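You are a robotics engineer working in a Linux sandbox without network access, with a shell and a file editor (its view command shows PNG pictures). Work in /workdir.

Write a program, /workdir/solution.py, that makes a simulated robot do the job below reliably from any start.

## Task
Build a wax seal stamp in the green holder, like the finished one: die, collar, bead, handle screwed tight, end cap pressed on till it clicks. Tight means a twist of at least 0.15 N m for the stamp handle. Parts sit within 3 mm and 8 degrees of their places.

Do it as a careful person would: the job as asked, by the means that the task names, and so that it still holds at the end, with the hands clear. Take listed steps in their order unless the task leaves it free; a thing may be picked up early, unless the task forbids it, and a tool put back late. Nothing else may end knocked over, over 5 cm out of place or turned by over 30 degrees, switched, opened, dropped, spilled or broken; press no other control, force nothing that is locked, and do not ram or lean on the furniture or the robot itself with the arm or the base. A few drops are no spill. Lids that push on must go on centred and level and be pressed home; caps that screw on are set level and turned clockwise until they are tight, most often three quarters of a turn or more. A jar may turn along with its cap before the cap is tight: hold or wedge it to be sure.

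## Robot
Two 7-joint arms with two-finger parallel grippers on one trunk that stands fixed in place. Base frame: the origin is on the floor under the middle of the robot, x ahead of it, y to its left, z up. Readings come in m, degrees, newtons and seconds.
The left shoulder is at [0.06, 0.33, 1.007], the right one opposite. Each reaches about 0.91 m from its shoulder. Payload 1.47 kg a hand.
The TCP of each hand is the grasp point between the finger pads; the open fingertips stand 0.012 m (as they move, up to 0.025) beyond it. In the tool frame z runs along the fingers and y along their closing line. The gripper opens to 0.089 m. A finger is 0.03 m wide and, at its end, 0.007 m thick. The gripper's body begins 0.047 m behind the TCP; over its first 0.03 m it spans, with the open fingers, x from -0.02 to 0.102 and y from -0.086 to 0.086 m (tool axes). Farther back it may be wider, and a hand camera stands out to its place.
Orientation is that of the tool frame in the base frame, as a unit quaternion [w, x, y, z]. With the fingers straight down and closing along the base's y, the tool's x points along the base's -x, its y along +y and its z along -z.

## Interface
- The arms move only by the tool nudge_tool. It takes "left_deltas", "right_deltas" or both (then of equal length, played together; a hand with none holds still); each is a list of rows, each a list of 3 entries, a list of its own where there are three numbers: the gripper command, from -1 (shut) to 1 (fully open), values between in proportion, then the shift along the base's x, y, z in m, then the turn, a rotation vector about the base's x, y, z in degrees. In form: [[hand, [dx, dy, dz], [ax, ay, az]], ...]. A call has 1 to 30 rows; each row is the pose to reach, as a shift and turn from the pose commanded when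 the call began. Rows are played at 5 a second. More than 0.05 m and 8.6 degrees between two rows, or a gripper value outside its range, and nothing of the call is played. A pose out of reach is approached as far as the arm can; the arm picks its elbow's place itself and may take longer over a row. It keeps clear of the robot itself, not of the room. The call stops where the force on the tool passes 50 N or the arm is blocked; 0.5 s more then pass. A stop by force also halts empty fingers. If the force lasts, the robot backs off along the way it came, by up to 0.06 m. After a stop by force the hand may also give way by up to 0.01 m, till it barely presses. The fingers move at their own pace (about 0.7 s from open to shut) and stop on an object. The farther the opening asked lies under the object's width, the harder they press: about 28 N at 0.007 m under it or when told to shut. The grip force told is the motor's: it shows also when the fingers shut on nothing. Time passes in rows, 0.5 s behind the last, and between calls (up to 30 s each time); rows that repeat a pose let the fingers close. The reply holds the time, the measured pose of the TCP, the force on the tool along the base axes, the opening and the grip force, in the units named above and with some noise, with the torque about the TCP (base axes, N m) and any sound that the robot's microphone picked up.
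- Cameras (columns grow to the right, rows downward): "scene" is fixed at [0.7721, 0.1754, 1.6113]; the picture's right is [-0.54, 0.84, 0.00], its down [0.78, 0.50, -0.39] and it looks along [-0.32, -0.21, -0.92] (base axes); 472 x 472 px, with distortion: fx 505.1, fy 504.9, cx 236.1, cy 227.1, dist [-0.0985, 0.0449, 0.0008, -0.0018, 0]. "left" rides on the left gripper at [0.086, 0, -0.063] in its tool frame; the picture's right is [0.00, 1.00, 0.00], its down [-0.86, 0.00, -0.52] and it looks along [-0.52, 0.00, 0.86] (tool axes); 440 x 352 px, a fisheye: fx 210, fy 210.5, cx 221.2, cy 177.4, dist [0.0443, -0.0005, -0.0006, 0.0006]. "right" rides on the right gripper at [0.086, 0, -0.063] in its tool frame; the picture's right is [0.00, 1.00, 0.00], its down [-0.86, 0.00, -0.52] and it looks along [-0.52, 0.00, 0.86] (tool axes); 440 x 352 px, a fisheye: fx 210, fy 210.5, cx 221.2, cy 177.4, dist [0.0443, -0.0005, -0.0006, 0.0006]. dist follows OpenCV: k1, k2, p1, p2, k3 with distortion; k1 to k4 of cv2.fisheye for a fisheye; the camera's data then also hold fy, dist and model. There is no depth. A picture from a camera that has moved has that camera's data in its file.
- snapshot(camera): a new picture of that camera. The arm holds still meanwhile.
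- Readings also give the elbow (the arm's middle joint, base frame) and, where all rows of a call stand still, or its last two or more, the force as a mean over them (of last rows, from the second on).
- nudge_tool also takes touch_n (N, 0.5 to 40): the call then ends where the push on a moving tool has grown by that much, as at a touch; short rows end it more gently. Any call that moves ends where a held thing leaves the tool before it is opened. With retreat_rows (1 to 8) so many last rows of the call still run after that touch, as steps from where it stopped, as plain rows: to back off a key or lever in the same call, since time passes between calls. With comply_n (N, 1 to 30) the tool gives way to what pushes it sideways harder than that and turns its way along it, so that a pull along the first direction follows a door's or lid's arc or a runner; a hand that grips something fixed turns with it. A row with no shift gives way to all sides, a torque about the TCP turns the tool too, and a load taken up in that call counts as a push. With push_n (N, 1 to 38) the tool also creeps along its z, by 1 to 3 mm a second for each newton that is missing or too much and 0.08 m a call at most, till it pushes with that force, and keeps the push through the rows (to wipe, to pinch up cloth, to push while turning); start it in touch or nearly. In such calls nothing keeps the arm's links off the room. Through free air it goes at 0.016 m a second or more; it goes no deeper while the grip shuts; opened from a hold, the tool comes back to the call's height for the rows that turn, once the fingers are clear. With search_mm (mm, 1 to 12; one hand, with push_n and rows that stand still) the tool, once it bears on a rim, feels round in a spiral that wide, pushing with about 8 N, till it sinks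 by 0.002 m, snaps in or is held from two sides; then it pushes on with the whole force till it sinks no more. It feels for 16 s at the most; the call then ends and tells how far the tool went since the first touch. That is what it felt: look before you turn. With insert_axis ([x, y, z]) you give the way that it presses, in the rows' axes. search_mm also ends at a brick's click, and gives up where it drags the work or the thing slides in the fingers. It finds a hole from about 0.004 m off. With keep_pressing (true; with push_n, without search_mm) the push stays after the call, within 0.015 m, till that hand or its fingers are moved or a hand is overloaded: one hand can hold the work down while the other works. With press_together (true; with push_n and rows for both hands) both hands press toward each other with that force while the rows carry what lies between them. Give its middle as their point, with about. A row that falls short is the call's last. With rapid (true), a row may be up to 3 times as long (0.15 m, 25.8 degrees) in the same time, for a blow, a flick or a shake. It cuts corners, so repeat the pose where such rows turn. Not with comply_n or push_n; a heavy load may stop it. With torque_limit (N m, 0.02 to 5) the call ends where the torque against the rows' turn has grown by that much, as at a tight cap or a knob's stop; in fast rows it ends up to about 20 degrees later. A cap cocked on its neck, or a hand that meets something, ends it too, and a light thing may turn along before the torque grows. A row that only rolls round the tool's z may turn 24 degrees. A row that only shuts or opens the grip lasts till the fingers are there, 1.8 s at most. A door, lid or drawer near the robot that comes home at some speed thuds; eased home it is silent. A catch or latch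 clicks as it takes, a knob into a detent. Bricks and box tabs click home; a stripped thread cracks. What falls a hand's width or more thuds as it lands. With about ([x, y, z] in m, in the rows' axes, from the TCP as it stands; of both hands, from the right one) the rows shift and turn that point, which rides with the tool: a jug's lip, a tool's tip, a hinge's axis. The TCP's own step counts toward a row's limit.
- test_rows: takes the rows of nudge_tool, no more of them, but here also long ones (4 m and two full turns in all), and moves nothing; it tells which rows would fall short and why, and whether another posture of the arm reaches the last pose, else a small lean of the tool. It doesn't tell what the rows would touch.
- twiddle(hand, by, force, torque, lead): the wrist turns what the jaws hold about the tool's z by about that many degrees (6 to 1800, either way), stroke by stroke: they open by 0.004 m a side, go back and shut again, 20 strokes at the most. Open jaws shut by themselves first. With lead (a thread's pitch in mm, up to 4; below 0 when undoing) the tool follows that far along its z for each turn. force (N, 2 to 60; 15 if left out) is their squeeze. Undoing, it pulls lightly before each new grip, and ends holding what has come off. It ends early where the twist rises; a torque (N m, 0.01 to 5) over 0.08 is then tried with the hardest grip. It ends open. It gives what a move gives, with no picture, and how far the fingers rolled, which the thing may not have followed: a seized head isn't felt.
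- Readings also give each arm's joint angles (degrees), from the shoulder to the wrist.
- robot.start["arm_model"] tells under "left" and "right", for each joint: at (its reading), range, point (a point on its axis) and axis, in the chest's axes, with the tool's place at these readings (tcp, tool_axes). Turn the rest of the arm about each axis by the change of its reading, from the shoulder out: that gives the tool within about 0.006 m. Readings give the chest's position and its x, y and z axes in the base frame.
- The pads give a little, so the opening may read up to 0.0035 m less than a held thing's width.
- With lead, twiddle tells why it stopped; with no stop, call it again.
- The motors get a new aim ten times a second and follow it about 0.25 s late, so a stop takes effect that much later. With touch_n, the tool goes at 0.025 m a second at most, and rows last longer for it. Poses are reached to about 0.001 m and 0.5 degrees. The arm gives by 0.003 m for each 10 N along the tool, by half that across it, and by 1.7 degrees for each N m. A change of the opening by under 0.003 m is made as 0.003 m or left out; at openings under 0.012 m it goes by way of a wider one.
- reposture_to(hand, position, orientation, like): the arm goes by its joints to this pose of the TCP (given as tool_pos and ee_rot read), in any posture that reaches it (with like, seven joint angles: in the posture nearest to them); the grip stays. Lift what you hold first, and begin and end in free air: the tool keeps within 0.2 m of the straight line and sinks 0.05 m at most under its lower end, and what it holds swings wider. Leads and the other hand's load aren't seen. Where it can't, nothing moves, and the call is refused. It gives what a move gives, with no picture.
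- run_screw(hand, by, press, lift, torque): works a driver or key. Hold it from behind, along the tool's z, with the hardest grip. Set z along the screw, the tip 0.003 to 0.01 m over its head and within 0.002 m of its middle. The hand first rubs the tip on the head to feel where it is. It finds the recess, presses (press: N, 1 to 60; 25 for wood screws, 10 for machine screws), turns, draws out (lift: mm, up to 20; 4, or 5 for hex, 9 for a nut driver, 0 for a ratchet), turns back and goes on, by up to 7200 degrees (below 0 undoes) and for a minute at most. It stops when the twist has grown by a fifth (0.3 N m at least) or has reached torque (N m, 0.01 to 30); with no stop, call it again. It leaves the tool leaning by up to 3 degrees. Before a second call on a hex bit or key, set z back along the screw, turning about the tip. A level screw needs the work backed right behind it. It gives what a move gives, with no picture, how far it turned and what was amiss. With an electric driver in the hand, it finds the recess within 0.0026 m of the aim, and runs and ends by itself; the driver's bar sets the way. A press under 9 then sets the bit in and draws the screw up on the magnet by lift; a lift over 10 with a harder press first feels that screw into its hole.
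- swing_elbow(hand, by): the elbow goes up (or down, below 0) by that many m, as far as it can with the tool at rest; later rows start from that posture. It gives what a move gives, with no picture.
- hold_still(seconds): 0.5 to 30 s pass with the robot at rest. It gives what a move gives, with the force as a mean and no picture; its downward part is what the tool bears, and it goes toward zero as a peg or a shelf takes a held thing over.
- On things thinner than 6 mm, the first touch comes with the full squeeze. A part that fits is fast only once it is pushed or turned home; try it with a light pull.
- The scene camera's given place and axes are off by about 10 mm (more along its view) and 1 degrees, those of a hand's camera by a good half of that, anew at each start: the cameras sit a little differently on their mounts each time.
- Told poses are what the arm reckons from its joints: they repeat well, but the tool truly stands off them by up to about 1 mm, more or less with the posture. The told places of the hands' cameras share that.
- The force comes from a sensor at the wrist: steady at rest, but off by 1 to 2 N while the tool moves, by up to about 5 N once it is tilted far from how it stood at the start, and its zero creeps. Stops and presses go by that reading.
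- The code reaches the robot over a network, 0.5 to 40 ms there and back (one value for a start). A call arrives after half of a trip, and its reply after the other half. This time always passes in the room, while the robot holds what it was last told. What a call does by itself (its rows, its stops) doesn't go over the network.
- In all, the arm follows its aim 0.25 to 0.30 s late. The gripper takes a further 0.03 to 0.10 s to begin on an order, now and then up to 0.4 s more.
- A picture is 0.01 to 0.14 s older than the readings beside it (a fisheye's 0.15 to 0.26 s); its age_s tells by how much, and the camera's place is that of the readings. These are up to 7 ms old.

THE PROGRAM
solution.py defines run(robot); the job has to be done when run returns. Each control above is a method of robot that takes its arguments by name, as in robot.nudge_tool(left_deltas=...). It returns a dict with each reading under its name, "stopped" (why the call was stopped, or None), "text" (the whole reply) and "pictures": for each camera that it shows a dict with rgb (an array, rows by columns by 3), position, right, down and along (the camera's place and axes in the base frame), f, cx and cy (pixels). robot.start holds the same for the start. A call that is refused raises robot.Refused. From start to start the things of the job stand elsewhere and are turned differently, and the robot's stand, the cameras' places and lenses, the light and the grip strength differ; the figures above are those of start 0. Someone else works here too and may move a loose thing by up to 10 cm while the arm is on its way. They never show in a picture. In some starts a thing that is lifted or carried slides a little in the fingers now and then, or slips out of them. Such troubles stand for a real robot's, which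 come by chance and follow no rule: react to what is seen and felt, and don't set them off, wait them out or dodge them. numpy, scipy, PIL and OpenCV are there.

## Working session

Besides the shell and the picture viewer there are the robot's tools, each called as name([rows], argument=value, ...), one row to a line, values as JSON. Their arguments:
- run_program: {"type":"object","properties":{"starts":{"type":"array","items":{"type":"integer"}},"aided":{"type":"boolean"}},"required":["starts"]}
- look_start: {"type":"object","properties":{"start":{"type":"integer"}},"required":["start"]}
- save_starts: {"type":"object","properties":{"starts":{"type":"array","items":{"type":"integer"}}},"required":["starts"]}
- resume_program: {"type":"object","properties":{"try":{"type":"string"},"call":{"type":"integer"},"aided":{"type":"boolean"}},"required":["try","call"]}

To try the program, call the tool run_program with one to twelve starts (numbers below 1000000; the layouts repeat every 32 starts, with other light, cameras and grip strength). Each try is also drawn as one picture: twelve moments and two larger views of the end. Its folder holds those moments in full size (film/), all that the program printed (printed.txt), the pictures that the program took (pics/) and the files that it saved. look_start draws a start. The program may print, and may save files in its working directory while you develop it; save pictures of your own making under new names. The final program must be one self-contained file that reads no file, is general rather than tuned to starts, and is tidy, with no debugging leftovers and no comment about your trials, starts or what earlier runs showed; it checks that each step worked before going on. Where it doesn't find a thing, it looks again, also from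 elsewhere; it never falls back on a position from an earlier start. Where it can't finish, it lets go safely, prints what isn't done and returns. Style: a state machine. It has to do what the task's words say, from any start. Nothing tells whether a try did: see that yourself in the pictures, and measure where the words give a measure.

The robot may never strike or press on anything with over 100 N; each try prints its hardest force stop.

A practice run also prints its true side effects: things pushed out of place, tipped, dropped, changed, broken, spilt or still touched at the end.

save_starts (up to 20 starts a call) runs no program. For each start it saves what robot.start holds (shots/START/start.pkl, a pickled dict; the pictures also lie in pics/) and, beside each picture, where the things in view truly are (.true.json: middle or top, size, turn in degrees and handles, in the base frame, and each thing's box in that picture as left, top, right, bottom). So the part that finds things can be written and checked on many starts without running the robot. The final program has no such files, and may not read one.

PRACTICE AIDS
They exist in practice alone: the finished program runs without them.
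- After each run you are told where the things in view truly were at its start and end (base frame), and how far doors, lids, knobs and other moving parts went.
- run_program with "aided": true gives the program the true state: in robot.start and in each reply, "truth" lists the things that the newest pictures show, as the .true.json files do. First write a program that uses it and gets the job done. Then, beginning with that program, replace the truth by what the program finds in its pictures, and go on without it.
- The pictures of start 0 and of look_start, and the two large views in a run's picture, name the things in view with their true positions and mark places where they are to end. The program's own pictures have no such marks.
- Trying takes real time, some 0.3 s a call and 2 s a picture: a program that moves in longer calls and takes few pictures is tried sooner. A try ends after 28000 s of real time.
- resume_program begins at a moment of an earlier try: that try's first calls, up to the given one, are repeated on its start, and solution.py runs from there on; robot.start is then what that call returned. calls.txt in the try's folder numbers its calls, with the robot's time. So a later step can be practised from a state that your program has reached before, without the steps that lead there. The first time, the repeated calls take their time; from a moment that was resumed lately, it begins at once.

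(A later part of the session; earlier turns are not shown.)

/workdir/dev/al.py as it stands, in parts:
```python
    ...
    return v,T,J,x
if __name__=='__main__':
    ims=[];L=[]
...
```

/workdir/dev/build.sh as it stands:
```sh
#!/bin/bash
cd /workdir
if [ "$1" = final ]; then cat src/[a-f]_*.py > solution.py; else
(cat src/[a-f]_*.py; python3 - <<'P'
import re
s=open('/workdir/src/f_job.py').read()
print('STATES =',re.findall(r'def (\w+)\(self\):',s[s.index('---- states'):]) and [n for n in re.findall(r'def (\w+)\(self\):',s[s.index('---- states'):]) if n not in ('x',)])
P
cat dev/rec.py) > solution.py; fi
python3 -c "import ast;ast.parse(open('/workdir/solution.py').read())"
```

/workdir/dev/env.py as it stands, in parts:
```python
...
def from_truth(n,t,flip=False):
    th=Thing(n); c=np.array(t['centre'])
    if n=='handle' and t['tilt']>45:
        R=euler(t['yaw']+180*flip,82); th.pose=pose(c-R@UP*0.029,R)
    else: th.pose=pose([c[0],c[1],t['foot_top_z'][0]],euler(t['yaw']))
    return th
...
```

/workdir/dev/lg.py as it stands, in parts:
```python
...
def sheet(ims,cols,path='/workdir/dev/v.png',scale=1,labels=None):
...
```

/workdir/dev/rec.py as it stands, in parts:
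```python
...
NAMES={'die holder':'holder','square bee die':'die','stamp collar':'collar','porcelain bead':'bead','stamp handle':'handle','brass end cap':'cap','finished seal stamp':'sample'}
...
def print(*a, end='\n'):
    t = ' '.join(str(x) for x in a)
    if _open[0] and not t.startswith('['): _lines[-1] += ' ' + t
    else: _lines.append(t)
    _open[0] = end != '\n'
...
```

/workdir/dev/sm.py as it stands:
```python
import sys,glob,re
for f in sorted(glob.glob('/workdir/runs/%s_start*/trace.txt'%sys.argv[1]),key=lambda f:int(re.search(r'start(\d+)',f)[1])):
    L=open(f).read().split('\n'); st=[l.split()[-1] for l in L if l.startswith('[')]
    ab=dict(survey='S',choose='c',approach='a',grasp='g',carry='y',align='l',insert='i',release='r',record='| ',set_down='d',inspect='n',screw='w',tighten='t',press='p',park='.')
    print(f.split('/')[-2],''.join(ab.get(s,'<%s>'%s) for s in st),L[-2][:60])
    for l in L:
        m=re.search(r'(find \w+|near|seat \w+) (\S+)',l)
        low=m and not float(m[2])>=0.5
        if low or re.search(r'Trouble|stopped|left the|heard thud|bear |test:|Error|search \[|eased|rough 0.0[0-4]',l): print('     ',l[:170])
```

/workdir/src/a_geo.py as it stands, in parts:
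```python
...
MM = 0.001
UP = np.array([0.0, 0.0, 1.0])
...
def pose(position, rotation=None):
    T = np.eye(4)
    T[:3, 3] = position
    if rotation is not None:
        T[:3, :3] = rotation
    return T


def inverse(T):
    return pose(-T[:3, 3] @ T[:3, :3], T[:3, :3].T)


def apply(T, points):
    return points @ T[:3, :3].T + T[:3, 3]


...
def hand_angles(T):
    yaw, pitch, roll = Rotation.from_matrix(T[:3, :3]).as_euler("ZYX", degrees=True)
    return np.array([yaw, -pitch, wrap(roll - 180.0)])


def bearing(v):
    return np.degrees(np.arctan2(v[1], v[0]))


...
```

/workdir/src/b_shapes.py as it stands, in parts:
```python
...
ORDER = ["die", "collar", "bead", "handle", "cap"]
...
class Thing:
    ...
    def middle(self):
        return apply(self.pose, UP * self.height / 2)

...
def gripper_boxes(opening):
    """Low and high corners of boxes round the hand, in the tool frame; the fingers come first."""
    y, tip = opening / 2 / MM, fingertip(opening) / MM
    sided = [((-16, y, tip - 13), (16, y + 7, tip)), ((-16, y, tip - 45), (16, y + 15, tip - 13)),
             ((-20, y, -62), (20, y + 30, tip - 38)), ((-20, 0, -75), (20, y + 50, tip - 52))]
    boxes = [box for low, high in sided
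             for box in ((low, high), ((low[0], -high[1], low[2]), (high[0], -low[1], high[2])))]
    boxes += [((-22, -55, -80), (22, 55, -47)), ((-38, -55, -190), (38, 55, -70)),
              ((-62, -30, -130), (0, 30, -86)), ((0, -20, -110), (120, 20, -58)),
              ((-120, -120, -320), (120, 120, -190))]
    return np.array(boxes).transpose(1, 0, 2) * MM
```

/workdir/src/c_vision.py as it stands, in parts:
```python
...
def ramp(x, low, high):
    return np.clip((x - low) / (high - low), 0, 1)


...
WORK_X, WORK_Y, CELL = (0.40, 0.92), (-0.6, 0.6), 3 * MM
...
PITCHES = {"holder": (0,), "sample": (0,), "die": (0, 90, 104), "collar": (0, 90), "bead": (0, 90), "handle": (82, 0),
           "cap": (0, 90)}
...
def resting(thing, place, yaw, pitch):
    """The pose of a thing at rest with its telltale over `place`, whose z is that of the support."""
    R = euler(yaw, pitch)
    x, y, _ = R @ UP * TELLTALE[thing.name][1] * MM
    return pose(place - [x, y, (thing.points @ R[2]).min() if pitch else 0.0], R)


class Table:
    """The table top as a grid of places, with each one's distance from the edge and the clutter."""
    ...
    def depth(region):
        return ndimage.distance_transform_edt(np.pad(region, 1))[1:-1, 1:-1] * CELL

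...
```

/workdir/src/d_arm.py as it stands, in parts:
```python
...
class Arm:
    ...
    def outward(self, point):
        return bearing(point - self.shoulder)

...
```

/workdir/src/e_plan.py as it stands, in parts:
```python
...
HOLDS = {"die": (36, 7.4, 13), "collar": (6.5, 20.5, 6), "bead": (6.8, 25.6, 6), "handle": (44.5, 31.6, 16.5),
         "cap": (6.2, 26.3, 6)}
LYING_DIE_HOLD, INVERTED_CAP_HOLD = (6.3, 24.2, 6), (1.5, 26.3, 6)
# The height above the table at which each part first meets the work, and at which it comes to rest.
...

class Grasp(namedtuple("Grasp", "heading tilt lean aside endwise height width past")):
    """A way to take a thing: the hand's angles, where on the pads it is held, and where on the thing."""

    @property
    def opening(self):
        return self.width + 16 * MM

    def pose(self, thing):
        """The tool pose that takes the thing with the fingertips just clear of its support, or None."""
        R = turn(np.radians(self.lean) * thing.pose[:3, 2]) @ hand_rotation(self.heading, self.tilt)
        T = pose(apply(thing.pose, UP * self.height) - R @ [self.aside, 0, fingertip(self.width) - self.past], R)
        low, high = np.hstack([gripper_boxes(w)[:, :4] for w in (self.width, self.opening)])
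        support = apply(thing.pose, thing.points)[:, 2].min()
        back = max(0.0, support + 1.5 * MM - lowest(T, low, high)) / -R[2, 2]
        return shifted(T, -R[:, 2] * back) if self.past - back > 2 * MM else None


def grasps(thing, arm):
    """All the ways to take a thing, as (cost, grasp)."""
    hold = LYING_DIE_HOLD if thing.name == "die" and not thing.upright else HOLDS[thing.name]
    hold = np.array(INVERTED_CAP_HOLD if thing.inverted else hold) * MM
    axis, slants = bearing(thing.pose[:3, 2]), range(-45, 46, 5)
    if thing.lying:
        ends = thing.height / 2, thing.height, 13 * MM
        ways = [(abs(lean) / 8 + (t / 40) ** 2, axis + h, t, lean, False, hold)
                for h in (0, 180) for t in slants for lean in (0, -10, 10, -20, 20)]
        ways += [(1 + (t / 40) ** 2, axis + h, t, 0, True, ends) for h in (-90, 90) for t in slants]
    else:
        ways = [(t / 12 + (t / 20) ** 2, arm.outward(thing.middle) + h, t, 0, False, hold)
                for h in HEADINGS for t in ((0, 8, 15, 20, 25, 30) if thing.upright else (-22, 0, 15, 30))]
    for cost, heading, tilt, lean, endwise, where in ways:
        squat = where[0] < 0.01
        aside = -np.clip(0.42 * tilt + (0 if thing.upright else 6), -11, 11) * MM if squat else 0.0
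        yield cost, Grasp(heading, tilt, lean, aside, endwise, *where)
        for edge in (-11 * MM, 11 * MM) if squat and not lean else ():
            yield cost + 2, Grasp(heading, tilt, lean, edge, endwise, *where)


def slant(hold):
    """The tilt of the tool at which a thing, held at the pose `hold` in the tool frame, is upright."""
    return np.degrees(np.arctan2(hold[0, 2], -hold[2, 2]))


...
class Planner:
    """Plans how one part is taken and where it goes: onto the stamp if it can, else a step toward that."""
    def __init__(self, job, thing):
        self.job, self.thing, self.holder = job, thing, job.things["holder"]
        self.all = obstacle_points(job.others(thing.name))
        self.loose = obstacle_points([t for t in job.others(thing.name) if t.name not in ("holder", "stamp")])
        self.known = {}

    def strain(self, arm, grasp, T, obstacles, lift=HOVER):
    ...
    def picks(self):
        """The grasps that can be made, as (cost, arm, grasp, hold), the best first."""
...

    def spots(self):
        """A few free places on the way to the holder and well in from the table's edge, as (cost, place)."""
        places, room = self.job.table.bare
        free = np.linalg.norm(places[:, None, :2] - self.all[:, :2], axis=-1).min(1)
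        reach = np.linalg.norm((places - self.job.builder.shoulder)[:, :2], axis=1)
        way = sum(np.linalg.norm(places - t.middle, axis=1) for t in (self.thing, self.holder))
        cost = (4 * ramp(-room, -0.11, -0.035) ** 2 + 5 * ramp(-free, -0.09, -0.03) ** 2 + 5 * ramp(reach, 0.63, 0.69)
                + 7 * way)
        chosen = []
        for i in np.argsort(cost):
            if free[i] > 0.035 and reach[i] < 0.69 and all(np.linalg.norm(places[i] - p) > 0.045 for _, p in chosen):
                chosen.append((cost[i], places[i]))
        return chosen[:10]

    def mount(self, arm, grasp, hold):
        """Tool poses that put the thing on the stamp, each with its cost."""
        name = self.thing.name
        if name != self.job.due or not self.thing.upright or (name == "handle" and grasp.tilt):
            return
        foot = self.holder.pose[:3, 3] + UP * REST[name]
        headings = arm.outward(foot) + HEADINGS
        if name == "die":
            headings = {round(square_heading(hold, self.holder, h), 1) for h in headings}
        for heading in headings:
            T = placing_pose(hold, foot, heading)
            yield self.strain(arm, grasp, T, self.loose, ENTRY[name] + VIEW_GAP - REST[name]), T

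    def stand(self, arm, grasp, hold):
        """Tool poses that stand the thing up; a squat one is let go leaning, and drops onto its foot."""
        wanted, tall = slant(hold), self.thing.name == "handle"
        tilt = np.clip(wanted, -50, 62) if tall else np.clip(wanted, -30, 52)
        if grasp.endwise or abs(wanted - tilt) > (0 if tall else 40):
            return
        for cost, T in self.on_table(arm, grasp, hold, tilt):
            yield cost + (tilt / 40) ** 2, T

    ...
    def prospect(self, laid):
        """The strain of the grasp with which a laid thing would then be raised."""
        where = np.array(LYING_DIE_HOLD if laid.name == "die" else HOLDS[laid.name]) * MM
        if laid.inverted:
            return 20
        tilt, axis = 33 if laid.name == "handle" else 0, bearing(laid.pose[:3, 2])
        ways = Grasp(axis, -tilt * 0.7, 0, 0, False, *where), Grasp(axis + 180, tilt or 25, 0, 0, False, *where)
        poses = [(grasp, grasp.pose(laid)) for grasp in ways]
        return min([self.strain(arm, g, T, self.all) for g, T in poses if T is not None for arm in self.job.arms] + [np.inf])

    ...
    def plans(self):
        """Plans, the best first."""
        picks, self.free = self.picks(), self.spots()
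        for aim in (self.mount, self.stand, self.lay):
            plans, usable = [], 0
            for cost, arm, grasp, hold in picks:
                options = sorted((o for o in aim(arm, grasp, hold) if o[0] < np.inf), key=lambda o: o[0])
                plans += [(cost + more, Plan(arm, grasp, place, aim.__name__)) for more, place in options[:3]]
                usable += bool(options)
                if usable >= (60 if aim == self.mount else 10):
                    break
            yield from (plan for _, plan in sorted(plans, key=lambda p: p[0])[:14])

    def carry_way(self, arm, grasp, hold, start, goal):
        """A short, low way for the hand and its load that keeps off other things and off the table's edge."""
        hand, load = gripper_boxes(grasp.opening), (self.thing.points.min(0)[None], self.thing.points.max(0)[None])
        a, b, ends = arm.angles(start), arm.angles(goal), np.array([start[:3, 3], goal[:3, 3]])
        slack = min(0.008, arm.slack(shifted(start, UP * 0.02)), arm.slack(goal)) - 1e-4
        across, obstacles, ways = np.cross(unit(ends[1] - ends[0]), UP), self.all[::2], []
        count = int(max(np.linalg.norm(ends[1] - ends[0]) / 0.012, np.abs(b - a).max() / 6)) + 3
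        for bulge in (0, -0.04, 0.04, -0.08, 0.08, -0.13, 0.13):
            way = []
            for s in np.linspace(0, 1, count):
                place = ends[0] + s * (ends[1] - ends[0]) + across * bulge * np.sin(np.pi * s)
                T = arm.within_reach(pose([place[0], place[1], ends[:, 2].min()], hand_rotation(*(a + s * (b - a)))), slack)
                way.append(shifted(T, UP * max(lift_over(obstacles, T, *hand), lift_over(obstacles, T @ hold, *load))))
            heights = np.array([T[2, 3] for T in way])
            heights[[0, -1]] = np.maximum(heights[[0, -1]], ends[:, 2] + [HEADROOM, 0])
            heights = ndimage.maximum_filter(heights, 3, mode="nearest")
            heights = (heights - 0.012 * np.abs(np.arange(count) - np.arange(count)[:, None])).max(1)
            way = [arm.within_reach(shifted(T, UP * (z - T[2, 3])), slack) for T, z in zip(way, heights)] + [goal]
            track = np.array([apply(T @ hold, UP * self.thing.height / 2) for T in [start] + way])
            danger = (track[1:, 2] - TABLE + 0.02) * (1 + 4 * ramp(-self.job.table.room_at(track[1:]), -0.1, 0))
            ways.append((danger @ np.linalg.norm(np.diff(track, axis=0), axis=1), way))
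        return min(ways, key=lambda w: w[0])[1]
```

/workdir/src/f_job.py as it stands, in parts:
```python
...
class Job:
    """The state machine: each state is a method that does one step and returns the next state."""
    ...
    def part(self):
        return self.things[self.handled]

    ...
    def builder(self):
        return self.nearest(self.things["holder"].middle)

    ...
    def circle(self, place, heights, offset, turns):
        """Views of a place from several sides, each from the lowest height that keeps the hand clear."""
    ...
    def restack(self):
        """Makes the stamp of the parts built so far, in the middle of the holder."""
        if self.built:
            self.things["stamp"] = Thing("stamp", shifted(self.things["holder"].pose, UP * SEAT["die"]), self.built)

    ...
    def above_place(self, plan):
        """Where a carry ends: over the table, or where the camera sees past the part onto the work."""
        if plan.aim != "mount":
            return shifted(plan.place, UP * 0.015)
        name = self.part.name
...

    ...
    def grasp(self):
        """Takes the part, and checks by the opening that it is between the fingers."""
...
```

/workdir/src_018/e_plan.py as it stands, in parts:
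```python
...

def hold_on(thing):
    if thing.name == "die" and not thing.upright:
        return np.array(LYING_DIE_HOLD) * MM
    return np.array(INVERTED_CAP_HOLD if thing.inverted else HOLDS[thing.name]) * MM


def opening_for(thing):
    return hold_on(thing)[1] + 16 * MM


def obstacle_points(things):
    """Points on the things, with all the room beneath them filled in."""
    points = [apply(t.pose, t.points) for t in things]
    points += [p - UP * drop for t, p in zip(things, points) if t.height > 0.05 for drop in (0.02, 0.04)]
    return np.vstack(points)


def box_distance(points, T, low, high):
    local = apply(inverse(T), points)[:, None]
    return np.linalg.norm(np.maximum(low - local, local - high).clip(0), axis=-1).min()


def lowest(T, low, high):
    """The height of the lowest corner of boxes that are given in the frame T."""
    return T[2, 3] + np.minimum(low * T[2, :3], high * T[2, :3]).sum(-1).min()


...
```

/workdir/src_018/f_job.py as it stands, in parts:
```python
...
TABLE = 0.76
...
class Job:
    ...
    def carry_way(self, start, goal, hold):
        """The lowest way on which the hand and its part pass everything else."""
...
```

```bash
cd /workdir/dev; cat > pl.py <<'E'
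from env import *
import json
exec(open('/workdir/src/f_job.py').read())
class FA(Arm):
    def __init__(s,name,side): s.name,s.side,s.shoulder=name,side,np.array([0.06,0.33*side,1.007])
def fake(start):
    tr={}
    for f in glob.glob(f'/workdir/shots/{start}/pics/*.true.json'):
        for t in json.load(open(f))['things']:
            if t['name'] in NAMES: tr[NAMES[t['name']]]=t
    if start==18: tr['sample']=dict(centre=[.69,-.315,.811],yaw=-100,tilt=0,foot_top_z=[.76,.86])
    j=Job.__new__(Job); j.arms=[FA('left',1),FA('right',-1)]; j.arm=j.arms[0]; j.built=[]; j.lost=[]
    j.things={n:from_truth(n,t,True) for n,t in tr.items()}
    for t in j.things.values():
        if t.upright: t.pose[2,3]=TABLE
    T=Table.__new__(Table); x,y=np.meshgrid(np.arange(*WORK_X,CELL),np.arange(*WORK_Y,CELL)); T.grid=np.dstack([x,y,x*0+TABLE])
    edge=min(0.52,min(t['centre'][0] for t in tr.values())-0.03)
    T.room=T.depth((x>edge)&(x<0.84)); roomy=T.room[::6,::6]>0.035; T.bare=T.grid[::6,::6][roomy],T.room[::6,::6][roomy]; j.table=T
    return j
def step(j,name):
    j.handled=name; P=Planner(j,j.part); t0=time.time(); plan=next(P.plans(),None)
    if plan is None: return None,'%s NONE'%name
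    T=plan.grasp.pose(j.part); hold=inverse(T)@j.part.pose; t1=time.time()
    way=P.carry_way(plan.arm,plan.grasp,hold,T,j.above_place(plan)); tr=np.array([(W@hold)[:3,3] for W in [T]+way])
    ds=np.linalg.norm(np.diff(tr,axis=0),axis=1); g=plan.grasp
    txt='%s %s %s h%d t%d l%d a%d%s >h%d t%d L%d/%d z%d'%(name,plan.arm.name[0],plan.aim,g.heading,g.tilt,g.lean,g.aside*1e3,'E'*g.endwise,*hand_angles(plan.place)[:2],ds.sum()*1e3,ds[tr[1:,2]>TABLE+.045].sum()*1e3,(tr[:,2].max()-TABLE)*1e3)
    if t1-t0>4 or time.time()-t1>1.5: txt+=' (%.0fs %.1fs)'%(t1-t0,time.time()-t1)
    j.part.pose=plan.place@hold
    if plan.aim!='mount':
        p=j.part; p.pose=resting(p,p.middle*[1,1,0]+UP*TABLE,bearing(p.pose[:3,2]),0 if plan.aim=='stand' else PITCHES[name][name!='handle']) ; txt+=' @%.2f,%.2f'%tuple(p.middle[:2])
    return plan,txt
if __name__=='__main__':
  for s in eval(sys.argv[1]):
    j=fake(s); out=[]
    for name in ORDER:
        for k in range(4):
            plan,txt=step(j,name)
            if name=='handle' or plan is None or plan.aim!='mount' or len(sys.argv)>2 or plan.grasp.tilt>15: out.append(txt)
            if plan is None or plan.aim=='mount': break
        j.built.append(name); j.things.pop(name); j.restack()
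    print(s,' | '.join(o.replace('handle ','') for o in out),flush=True)
E
(python3 pl.py "range(16)" > p1.txt 2>&1 &) ; timeout 560 python3 pl.py "range(16,32)" > p2.txt 2>&1; sleep 10; cat p1.txt p2.txt
```

```text
0 l stand h283 t45 l0 a0 >h-70 t-37 L406/0 z29 @0.63,0.23 | l mount h-10 t0 l0 a0 >h-25 t0 L216/110 z88
1 r lay h-40 t30 l0 a0 >h-7 t30 L207/0 z26 @0.60,-0.40 | r stand h-7 t-25 l0 a0 >h-3 t57 L89/0 z31 @0.63,-0.37 | r mount h-3 t0 l0 a0 >h20 t0 L325/103 z88
2 r stand h-64 t-35 l0 a0 >h42 t46 L502/275 z122 @0.63,0.19 | l mount h-13 t0 l0 a0 >h-25 t0 L176/82 z88
3 bead l mount h-22 t20 l0 a-8 >h-25 t19 L173/106 z88 | l stand h40 t-35 l0 a0 >h-6 t46 L162/0 z31 @0.63,0.26 | l mount h-6 t0 l0 a0 >h-25 t0 L268/96 z88
4 r stand h-44 t-30 l0 a0 >h42 t52 L288/45 z47 @0.62,0.17 | l mount h-15 t0 l0 a0 >h-25 t0 L176/94 z88
5 r stand h126 t-20 l-10 a0 >h17 t61 L130/0 z36 @0.62,-0.15 | r mount h2 t0 l0 a0 >h26 t0 L176/86 z88
6 r stand h-10 t-25 l0 a0 >h12 t57 L443/0 z28 @0.63,0.19 | l mount h-13 t0 l0 a0 >h-24 t0 L169/83 z88
7 NONE
8 l stand h3 t45 l0 a0 >h30 t-37 L57/0 z31 @0.58,0.03 | r mount h34 t0 l0 a0 >h23 t0 L176/95 z88
9 l stand h282 t40 l0 a0 >h-121 t-42 L148/0 z31 @0.60,-0.01 | r mount h31 t0 l0 a0 >h19 t0 L167/90 z88
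10 r lay h16 t10 l0 a0E >h49 t10 L153/0 z38 @0.63,-0.14 | r stand h319 t45 l0 a0 >h-40 t-36 L66/0 z31 @0.62,-0.13 | r mount h19 t0 l0 a0 >h26 t0 L171/88 z88
11 r stand h-89 t-20 l0 a0 >h-19 t61 L88/0 z30 @0.67,-0.22 | r mount h25 t0 l0 a0 >h21 t0 L169/82 z88
12 r stand h86 t40 l0 a0 >h-58 t-42 L647/194 z91 @0.63,-0.31 | r mount h31 t0 l0 a0 >h22 t0 L396/130 z88
13 r stand h93 t-25 l0 a0 >h36 t56 L88/0 z31 @0.58,0.05 | l mount h-28 t0 l0 a0 >h-27 t0 L154/84 z88
14 l stand h-126 t-35 l0 a0 >h-30 t46 L80/0 z30 @0.60,0.01 | l mount h-30 t0 l0 a0 >h-17 t0 L193/99 z88
15 r stand h53 t35 l0 a0 >h-52 t-47 L422/292 z105 @0.62,-0.26 | r mount h7 t0 l0 a0 >h21 t0 L199/93 z88
16 collar l mount h-52 t25 l0 a-10 >h-11 t25 L509/225 z88 | r lay h1 t15 l0 a0 >h34 t14 L334/0 z26 @0.62,0.06 | l stand h34 t-25 l0 a0 >h-24 t57 L82/0 z31 @0.63,0.07 | l mount h-24 t0 l0 a0 >h-11 t0 L189/97 z88
17 l stand h-78 t-20 l0 a0 >h-7 t61 L403/0 z41 @0.65,-0.13 | r mount h18 t0 l0 a0 >h30 t0 L178/91 z88
18 r stand h57 t40 l0 a0 >h133 t-42 L99/0 z31 @0.67,-0.19 | r mount h13 t0 l0 a0 >h25 t0 L196/100 z88
19 r lay h76 t5 l0 a0 >h31 t4 L103/0 z26 @0.59,0.00 | l stand h31 t45 l0 a0 >h57 t-36 L72/0 z31 @0.58,-0.01 | l mount h-32 t0 l0 a0 >h-23 t0 L192/117 z88
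20 l stand h7 t-20 l0 a0 >h-13 t61 L54/0 z30 @0.63,0.19 | l mount h-13 t0 l0 a0 >h-22 t0 L171/96 z88 | cap l mount h-37 t20 l0 a-8 >h-22 t19 L428/342 z136
21 l stand h286 t40 l0 a0 >h-163 t-42 L278/38 z46 @0.60,-0.19 | r mount h44 t0 l0 a0 >h26 t0 L198/155 z88
22 r stand h20 t40 l0 a0 >h122 t-42 L191/0 z30 @0.60,0.01 | r mount h32 t0 l0 a0 >h21 t0 L173/85 z88
23 r lay h30 t5 l0 a0 >h30 t4 L276/0 z33 @0.59,-0.02 | r stand h30 t40 l0 a0 >h120 t-42 L79/0 z31 @0.58,-0.02 | l mount h-19 t0 l0 a0 >h-22 t0 L197/105 z88
24 r stand h72 t35 l0 a0 >h136 t-47 L185/0 z31 @0.60,-0.17 | r mount h-13 t0 l0 a0 >h29 t0 L178/95 z88
25 l lay h-51 t35 l0 a0 >h-50 t35 L571/242 z68 @0.57,-0.28 | r stand h-50 t-35 l0 a0 >h5 t46 L96/0 z31 @0.62,-0.28 | r mount h5 t0 l0 a0 >h31 t0 L454/239 z88
26 r stand h-67 t-30 l10 a0 >h-9 t51 L115/0 z31 @0.65,-0.11 | r mount h35 t0 l0 a0 >h16 t0 L180/104 z88
27 l lay h-35 t30 l0 a0 >h-45 t30 L436/304 z98 @0.61,-0.23 | r stand h-45 t-35 l0 a0 >h9 t46 L82/0 z31 @0.62,-0.24 | r mount h9 t0 l0 a0 >h25 t0 L212/93 z88
28 r stand h41 t45 l0 a0 >h79 t-37 L93/0 z31 @0.62,-0.13 | r mount h19 t0 l0 a0 >h8 t0 L212/133 z88
29 l stand h26 t-35 l0 a0 >h-41 t46 L424/0 z29 @0.62,-0.17 | r mount h16 t0 l0 a0 >h27 t0 L170/96 z88
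30 r lay h6 t25 l0 a0 >h-5 t24 L425/37 z45 @0.62,-0.38 | r stand h-5 t-25 l0 a0 >h-3 t56 L67/0 z31 @0.63,-0.37 | r mount h-3 t0 l0 a0 >h25 t0 L361/99 z88
31 r stand h128 t-35 l0 a0 >h33 t46 L87/0 z30 @0.58,0.01 | r mount h33 t0 l0 a0 >h20 t0 L187/101 z88
```

```bash
cd /workdir/dev; cat > pl2.py <<'E'
from pl import *
ims=[]
for s in eval(sys.argv[1]):
    j=fake(s)
    for name in ORDER[:3]: j.built.append(name); j.things.pop(name); j.restack()
    im=np.full((330,520,3),255,np.uint8); px=lambda p:(int(260-p[1]*600),int(330-(p[0]-0.4)*600))
    for a in j.arms:
        cv2.circle(im,px(a.shoulder),int(.71*600),(200,200,200),1)
    for t in j.things.values():
        for p in apply(t.pose,t.points): cv2.circle(im,px(p),1,dict(holder=(0,160,0),sample=(200,0,0),handle=(120,60,0)).get(t.name,(200,170,0)),-1)
    j.handled='handle'; P=Planner(j,j.part); picks=P.picks(); P.free=P.spots()
    for c,p in P.free: cv2.putText(im,'%.1f'%c,px(p),0,.35,(0,0,255)); cv2.circle(im,px(p),2,(0,0,255),-1)
    print(s,len(picks),[(round(c,1),a.name[0],int(g.heading),g.tilt,g.lean,'E'*g.endwise,int(slant(h))) for c,a,g,h in picks if -50<=slant(h)<=62 and not g.endwise][:8])
    plan=next(P.plans(),None)
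    if plan:
        T=plan.grasp.pose(j.part); hold=inverse(T)@j.part.pose
        for W in P.carry_way(plan.arm,plan.grasp,hold,T,j.above_place(plan)): cv2.circle(im,px((W@hold)[:3,3]),2,(255,0,255),-1)
    ims.append(im)
sheet(ims,3,labels=eval(sys.argv[1]))
E
python3 pl2.py "[12,2,15,25,27,1,30,7,0]"
```

```text
12 237 [(np.float64(0.9), 'l', -93, -25, 0, '', 57), (np.float64(1.0), 'r', 86, 35, 0, '', -47), (np.float64(1.0), 'l', -93, -30, 0, '', 52), (np.float64(1.2), 'r', 86, 40, 0, '', -42), (np.float64(1.5), 'r', 86, 45, 0, '', -37), (np.float64(1.9), 'l', -93, -20, 10, '', 62), (np.float64(2.0), 'l', 86, 35, 0, '', -47), (np.float64(2.0), 'l', -93, -25, 10, '', 57)]
2 90 [(np.float64(0.8), 'r', -64, -20, 0, '', 62), (np.float64(1.0), 'r', -64, -25, 0, '', 57), (np.float64(1.1), 'r', -64, -30, 0, '', 52), (np.float64(1.3), 'r', -64, -35, 0, '', 46), (np.float64(1.8), 'r', 116, 35, 0, '', -46), (np.float64(2.0), 'r', -64, -20, 10, '', 61), (np.float64(2.1), 'r', 116, 40, 0, '', -41), (np.float64(2.1), 'r', -64, -25, 10, '', 57)]
15 95 [(np.float64(1.5), 'r', 53, 35, 0, '', -47), (np.float64(2.1), 'r', 53, 35, 10, '', -47), (np.float64(2.3), 'l', 53, 35, 0, '', -47), (np.float64(2.8), 'l', 53, 35, 10, '', -47), (np.float64(2.8), 'l', -126, -25, 0, '', 57), (np.float64(3.4), 'l', -126, -25, 10, '', 57), (np.float64(4.9), 'r', 53, 40, 0, '', -42), (np.float64(5.7), 'l', 53, 40, 0, '', -42)]
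25 72 []
27 71 []
1 79 []
30 21 []
7 0 []
0 204 [(np.float64(0.9), 'r', 103, -20, 0, '', 62), (np.float64(0.9), 'l', 283, 35, 0, '', -47), (np.float64(1.1), 'l', 283, 40, 0, '', -42), (np.float64(1.4), 'l', 283, 45, 0, '', -37), (np.float64(1.8), 'r', 283, 35, 0, '', -47), (np.float64(2.0), 'r', 283, 40, 0, '', -42), (np.float64(2.1), 'l', 283, 35, 10, '', -47), (np.float64(2.2), 'r', 103, -25, 0, '', 57)]
```

View /workdir/dev/v.png

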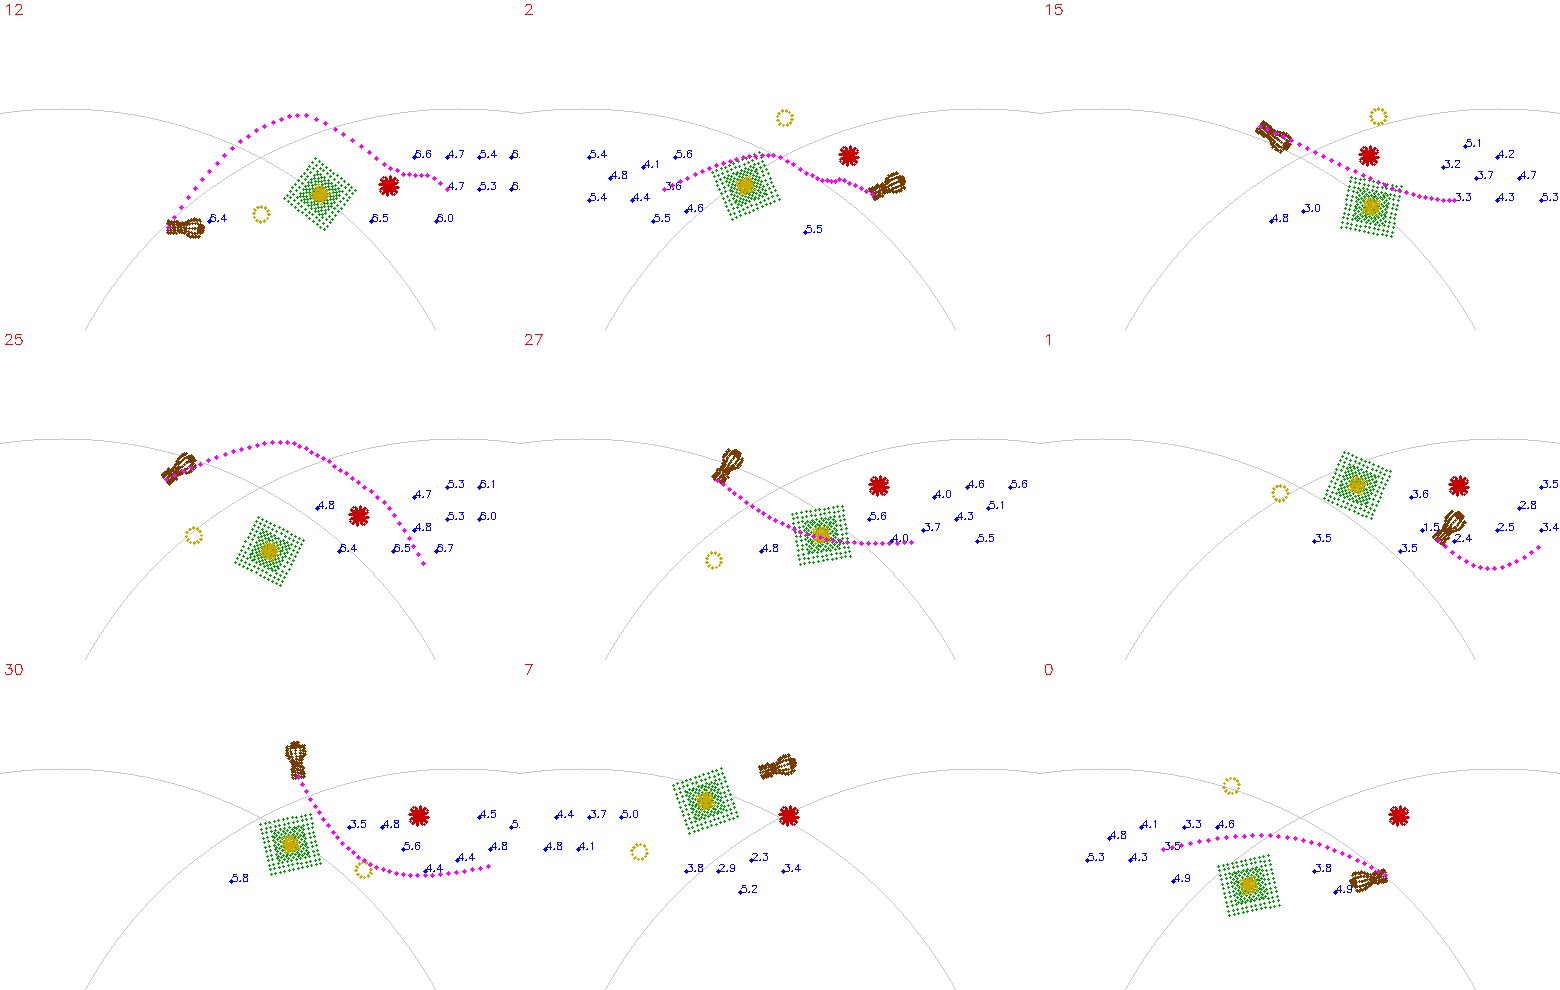

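```bash
cd /workdir; python3 - <<'E'
s=open('src/e_plan.py').read()
s=s.replace("LYING_DIE_HOLD, INVERTED_CAP_HOLD = (6.3, 24.2, 6), (1.5, 26.3, 6)","LYING_DIE_HOLD, INVERTED_CAP_HOLD, HANDLE_FOOT_HOLD = (6.3, 24.2, 6), (1.5, 26.3, 6), (10, 21.2, 10)")
s=s.replace('aside endwise height width past")):\n    """A way to take a thing: the hand\'s angles, where on the pads it is held, and where on the thing."""','aside flat height width past")):\n    """A way to take a thing: the hand\'s angles, and where on the pads and on the thing it is held.\n\n    A flat grasp can move a lying thing, but can\'t raise it.\n    """')
old=s[s.index("def grasps("):s.index("def slant(")]
s=s.replace(old,'''def hold_on(thing):
    hold = LYING_DIE_HOLD if thing.name == "die" and thing.lying else HOLDS[thing.name]
    return np.array(INVERTED_CAP_HOLD if thing.inverted else hold) * MM


def grasps(thing, arm):
    """All the ways to take a thing, as (cost, grasp)."""
    axis, slants = bearing(thing.pose[:3, 2]), range(-45, 46, 5)
    if thing.lying:
        holds = [(False, hold_on(thing))] + [(True, np.array(HANDLE_FOOT_HOLD) * MM)] * (thing.name == "handle")
        ways = [(flat + abs(lean) / 8 + (t / 40) ** 2, axis + h, t, lean, flat, hold)
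                for flat, hold in holds for h in (0, 180) for t in slants for lean in (0, -10, 10, -20, 20)]
        ways += [(1.5 + (t / 40) ** 2, axis + h, t, 0, True, (thing.height / 2, thing.height, 13 * MM))
                 for h in (-90, 90) for t in slants]
    else:
        ways = [(t / 12 + (t / 20) ** 2, arm.outward(thing.middle) + h, t, 0, False, hold_on(thing))
                for h in HEADINGS for t in ((0, 8, 15, 20, 25, 30) if thing.upright else (-22, 0, 15, 30))]
    for cost, heading, tilt, lean, flat, hold in ways:
        squat = hold[0] < 7 * MM
        aside = -np.clip(0.42 * tilt + (0 if thing.upright else 6), -11, 11) * MM if squat else 0.0
        yield cost, Grasp(heading, tilt, lean, aside, flat, *hold)
        for edge in (-11 * MM, 11 * MM) if squat and not lean else ():
            yield cost + 2, Grasp(heading, tilt, lean, edge, flat, *hold)


''')
s=s.replace("grasp.endwise","grasp.flat")
old=s[s.index("    def spots("):s.index("    def mount(")]
s=s.replace(old,'''    def spots(self, shoulder=None):
        """Free places on the way to the holder, well in from the edge and in reach of a shoulder, as (cost, place)."""
        places, room = self.job.table.bare
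        free = np.linalg.norm(places[:, None, :2] - self.all[:, :2], axis=-1).min(1)
        reach = 0 * free if shoulder is None else np.linalg.norm((places - shoulder)[:, :2], axis=1)
        way = sum(np.linalg.norm(places - t.middle, axis=1) for t in (self.thing, self.holder))
        cost = (4 * ramp(-room, -0.1, -0.035) ** 2 + 4 * ramp(-free, -0.08, -0.03) ** 2 + 2 * ramp(reach, 0.67, 0.7)
                + 14 * way)
        chosen = []
        for i in np.argsort(cost):
            if free[i] > 0.035 and reach[i] < 0.7 and all(np.linalg.norm(places[i] - p) > 0.045 for _, p in chosen):
                chosen.append((cost[i], places[i]))
        return chosen[:14]

''')
s=s.replace('''        where = np.array(LYING_DIE_HOLD if laid.name == "die" else HOLDS[laid.name]) * MM
        if laid.inverted:
            return 20
        tilt, axis = 33 if laid.name == "handle" else 0, bearing(laid.pose[:3, 2])
        ways = Grasp(axis, -tilt * 0.7, 0, 0, False, *where), Grasp(axis + 180, tilt or 25, 0, 0, False, *where)
''','''        if laid.inverted:
            return 20
        axis, tilts = bearing(laid.pose[:3, 2]), (-25, 35) if laid.name == "handle" else (0, 25)
        ways = [Grasp(axis + flip, tilt, 0, 0, False, *hold_on(laid)) for flip, tilt in zip((0, 180), tilts)]
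''')
s=s.replace('''        picks, self.free = self.picks(), self.spots()
        for aim in (self.mount, self.stand, self.lay):
            plans, usable = [], 0
''','''        picks = self.picks()
        for aim in (self.mount, self.stand, self.lay):
            self.free = self.spots(self.job.builder.shoulder if aim == self.stand else None)
            plans, usable = [], 0
''').replace("(60 if aim == self.mount else 10)","(60 if aim == self.mount else 14)").replace("        self.known = {}\n","        self.known, self.free = {}, []\n")
open('src/e_plan.py','w').write(s)
s=open('src/b_shapes.py').read()
s=s.replace("(20, y + 50, tip - 52)","(20, y + 43, tip - 52)")
open('src/b_shapes.py','w').write(s)
E
sed -i 's/grasp.endwise/grasp.flat/' src/f_job.py; cd dev; sed -i "s/'E'\*g.endwise/'F%d'%(g.width*1e3)*g.flat/; s/g.endwise/g.flat/g" pl.py pl2.py;  (python3 pl.py "range(16)" > p1.txt 2>&1 &) ; timeout 560 python3 pl.py "range(16,32)" > p2.txt 2>&1; sleep 15; cat p1.txt p2.txt | sed 's/ l0 a0//g; s/ t0//g'
```

```text
0 l stand h283 t40 >h-123 t-42 L134/0 z31 @0.62,-0.04 | l mount h-33 >h-25 L205/118 z88
1 l lay h-40 t35 >h-13 t35 L100/0 z26 @0.57,-0.17 | r stand h-13 t-25 >h14 t56 L105/0 z31 @0.62,-0.19 | r mount h14 >h20 L157/85 z88
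2 r stand h-64 t-35 >h25 t46 L159/43 z60 @0.60,-0.08 | l mount h-52 >h-25 L208/105 z88
3 bead l mount h-22 t20 l0 a-8 >h-25 t19 L173/106 z88 | l stand h40 t-35 >h-8 t46 L134/0 z31 @0.62,0.25 | l mount h-8 >h-25 L250/97 z88
4 r stand h-44 t-30 >h26 t51 L110/0 z31 @0.60,-0.06 | l mount h-35 >h-25 L169/105 z88
5 r stand h126 t-20 l-10 a0 >h18 t61 L128/0 z40 @0.65,-0.13 | r mount h-11 >h26 L151/78 z88
6 r stand h-10 t-25 >h27 t57 L192/0 z31 @0.62,-0.04 | l mount h-33 >h-24 L160/86 z88
7 l lay h-73 t25F21 >h-82 t25 L313/233 z98 @0.60,0.11 | l stand h-82 t-30 >h-22 t52 L83/0 z31 @0.60,0.10 | l mount h-22 >h-17 L156/80 z88
8 l stand h3 t45 >h30 t-37 L57/0 z31 @0.58,0.03 | r mount h34 >h23 L176/95 z88
9 l stand h282 t40 >h61 t-41 L145/0 z29 @0.63,0.01 | r mount h30 >h19 L179/91 z88
10 r lay h286 t5 l-10 a0 >h15 t5 L74/0 z29 @0.77,-0.13 | r stand h15 t45 >h-40 t-36 L210/0 z31 @0.62,-0.13 | r mount h19 >h26 L171/87 z88
11 r stand h-89 t-20 >h-19 t61 L91/0 z30 @0.65,-0.22 | r mount h40 >h21 L169/87 z88
12 l stand h-93 t-30 >h-24 t52 L99/0 z31 @0.60,0.08 | r mount h37 >h22 L248/111 z88
13 r stand h93 t-25 >h36 t56 L88/0 z31 @0.58,0.05 | l mount h-28 >h-27 L154/84 z88
14 l stand h-126 t-35 >h-29 t46 L74/0 z30 @0.62,0.01 | l mount h-29 >h-17 L187/100 z88
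15 r stand h53 t35 >h119 t-47 L158/0 z31 @0.63,-0.01 | r mount h29 >h21 L170/104 z88
16 collar l mount h-52 t25 l0 a-10 >h-11 t25 L509/225 z88 | r lay h1 t15 >h49 t14 L165/65 z58 @0.61,-0.14 | r stand h49 t-25 >h33 t56 L237/0 z30 @0.63,0.05 | l mount h-26 >h-11 L206/96 z88
17 r stand h101 t35 >h-69 t-47 L405/205 z65 @0.69,-0.10 | r mount h20 >h30 L164/102 z88
18 r stand h57 t45 >h106 t-37 L71/0 z31 @0.65,-0.15 | r mount h16 >h25 L165/93 z88
19 r lay h76 t5 >h30 t4 L39/0 z26 @0.68,0.04 | l stand h30 t40 >h61 t-42 L91/0 z31 @0.65,0.01 | l mount h-28 >h-23 L207/105 z88
20 l stand h7 t-20 >h-13 t61 L67/0 z30 @0.65,0.19 | l mount h-13 >h-22 L166/82 z88 | cap l mount h-37 t20 l0 a-8 >h-22 t19 L428/328 z136
21 l stand h286 t45 >h85 t-36 L235/0 z35 @0.69,-0.10 | r mount h65 >h26 L151/97 z88
22 r stand h20 t40 >h122 t-42 L178/0 z30 @0.62,0.03 | r mount h32 >h21 L179/105 z88
23 r lay h30 t5 >h-3 t5 L115/0 z28 @0.72,-0.01 | l stand h356 t45 >h58 t-37 L146/0 z31 @0.63,-0.02 | l mount h-16 >h-22 L171/92 z88
24 r stand h72 t35 >h-71 t-47 L152/0 z29 @0.69,-0.11 | r mount h18 >h29 L176/103 z88
25 l lay h-51 t5 >h-108 t4 L35/0 z26 @0.71,0.13 | r stand h71 t45 >h112 t-37 L265/0 z31 @0.67,-0.08 | r mount h22 >h31 L160/104 z88
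26 r stand h-67 t-30 l10 a0 >h-9 t51 L115/0 z31 @0.65,-0.11 | r mount h35 >h16 L180/104 z88
27 l lay h-35 t10 >h-84 t10 L48/0 z26 @0.69,0.06 | r stand h-84 t-30 >h4 t52 L109/0 z30 @0.62,0.05 | l mount h-26 >h-36 L177/105 z88
28 r stand h41 t40 >h78 t-42 L96/0 z31 @0.60,-0.15 | r mount h18 >h8 L186/119 z88
29 l stand h26 t-35 >h-26 t46 L137/0 z31 @0.60,0.07 | l mount h-26 >h-33 L167/85 z88
30 r lay h6 t25 >h35 t25 L226/0 z43 @0.61,0.06 | l stand h35 t-30 >h-26 t51 L76/0 z31 @0.60,0.07 | r mount h36 >h25 L173/98 z88
31 r stand h128 t-35 >h33 t46 L87/0 z30 @0.58,0.01 | r mount h33 >h20 L187/101 z88
```

```bash
cd /workdir; sed -i 's/heights - 0.012 \* np.abs/heights - 0.02 * np.abs/' src/e_plan.py; sed -i "s/l\[:170\])/l[:110])/; s/|test:|/|/; s/search \\\\\[|eased/search \\\\[.*None/" dev/sm.py; grep -n "re.search(r'Trouble" dev/sm.py; dev/build.sh
```

```text
9:        if low or re.search(r'Trouble|stopped|left the|heard thud|bear |Error|search \[.*None|rough 0.0[0-4]',l): print('     ',l[:110])
```

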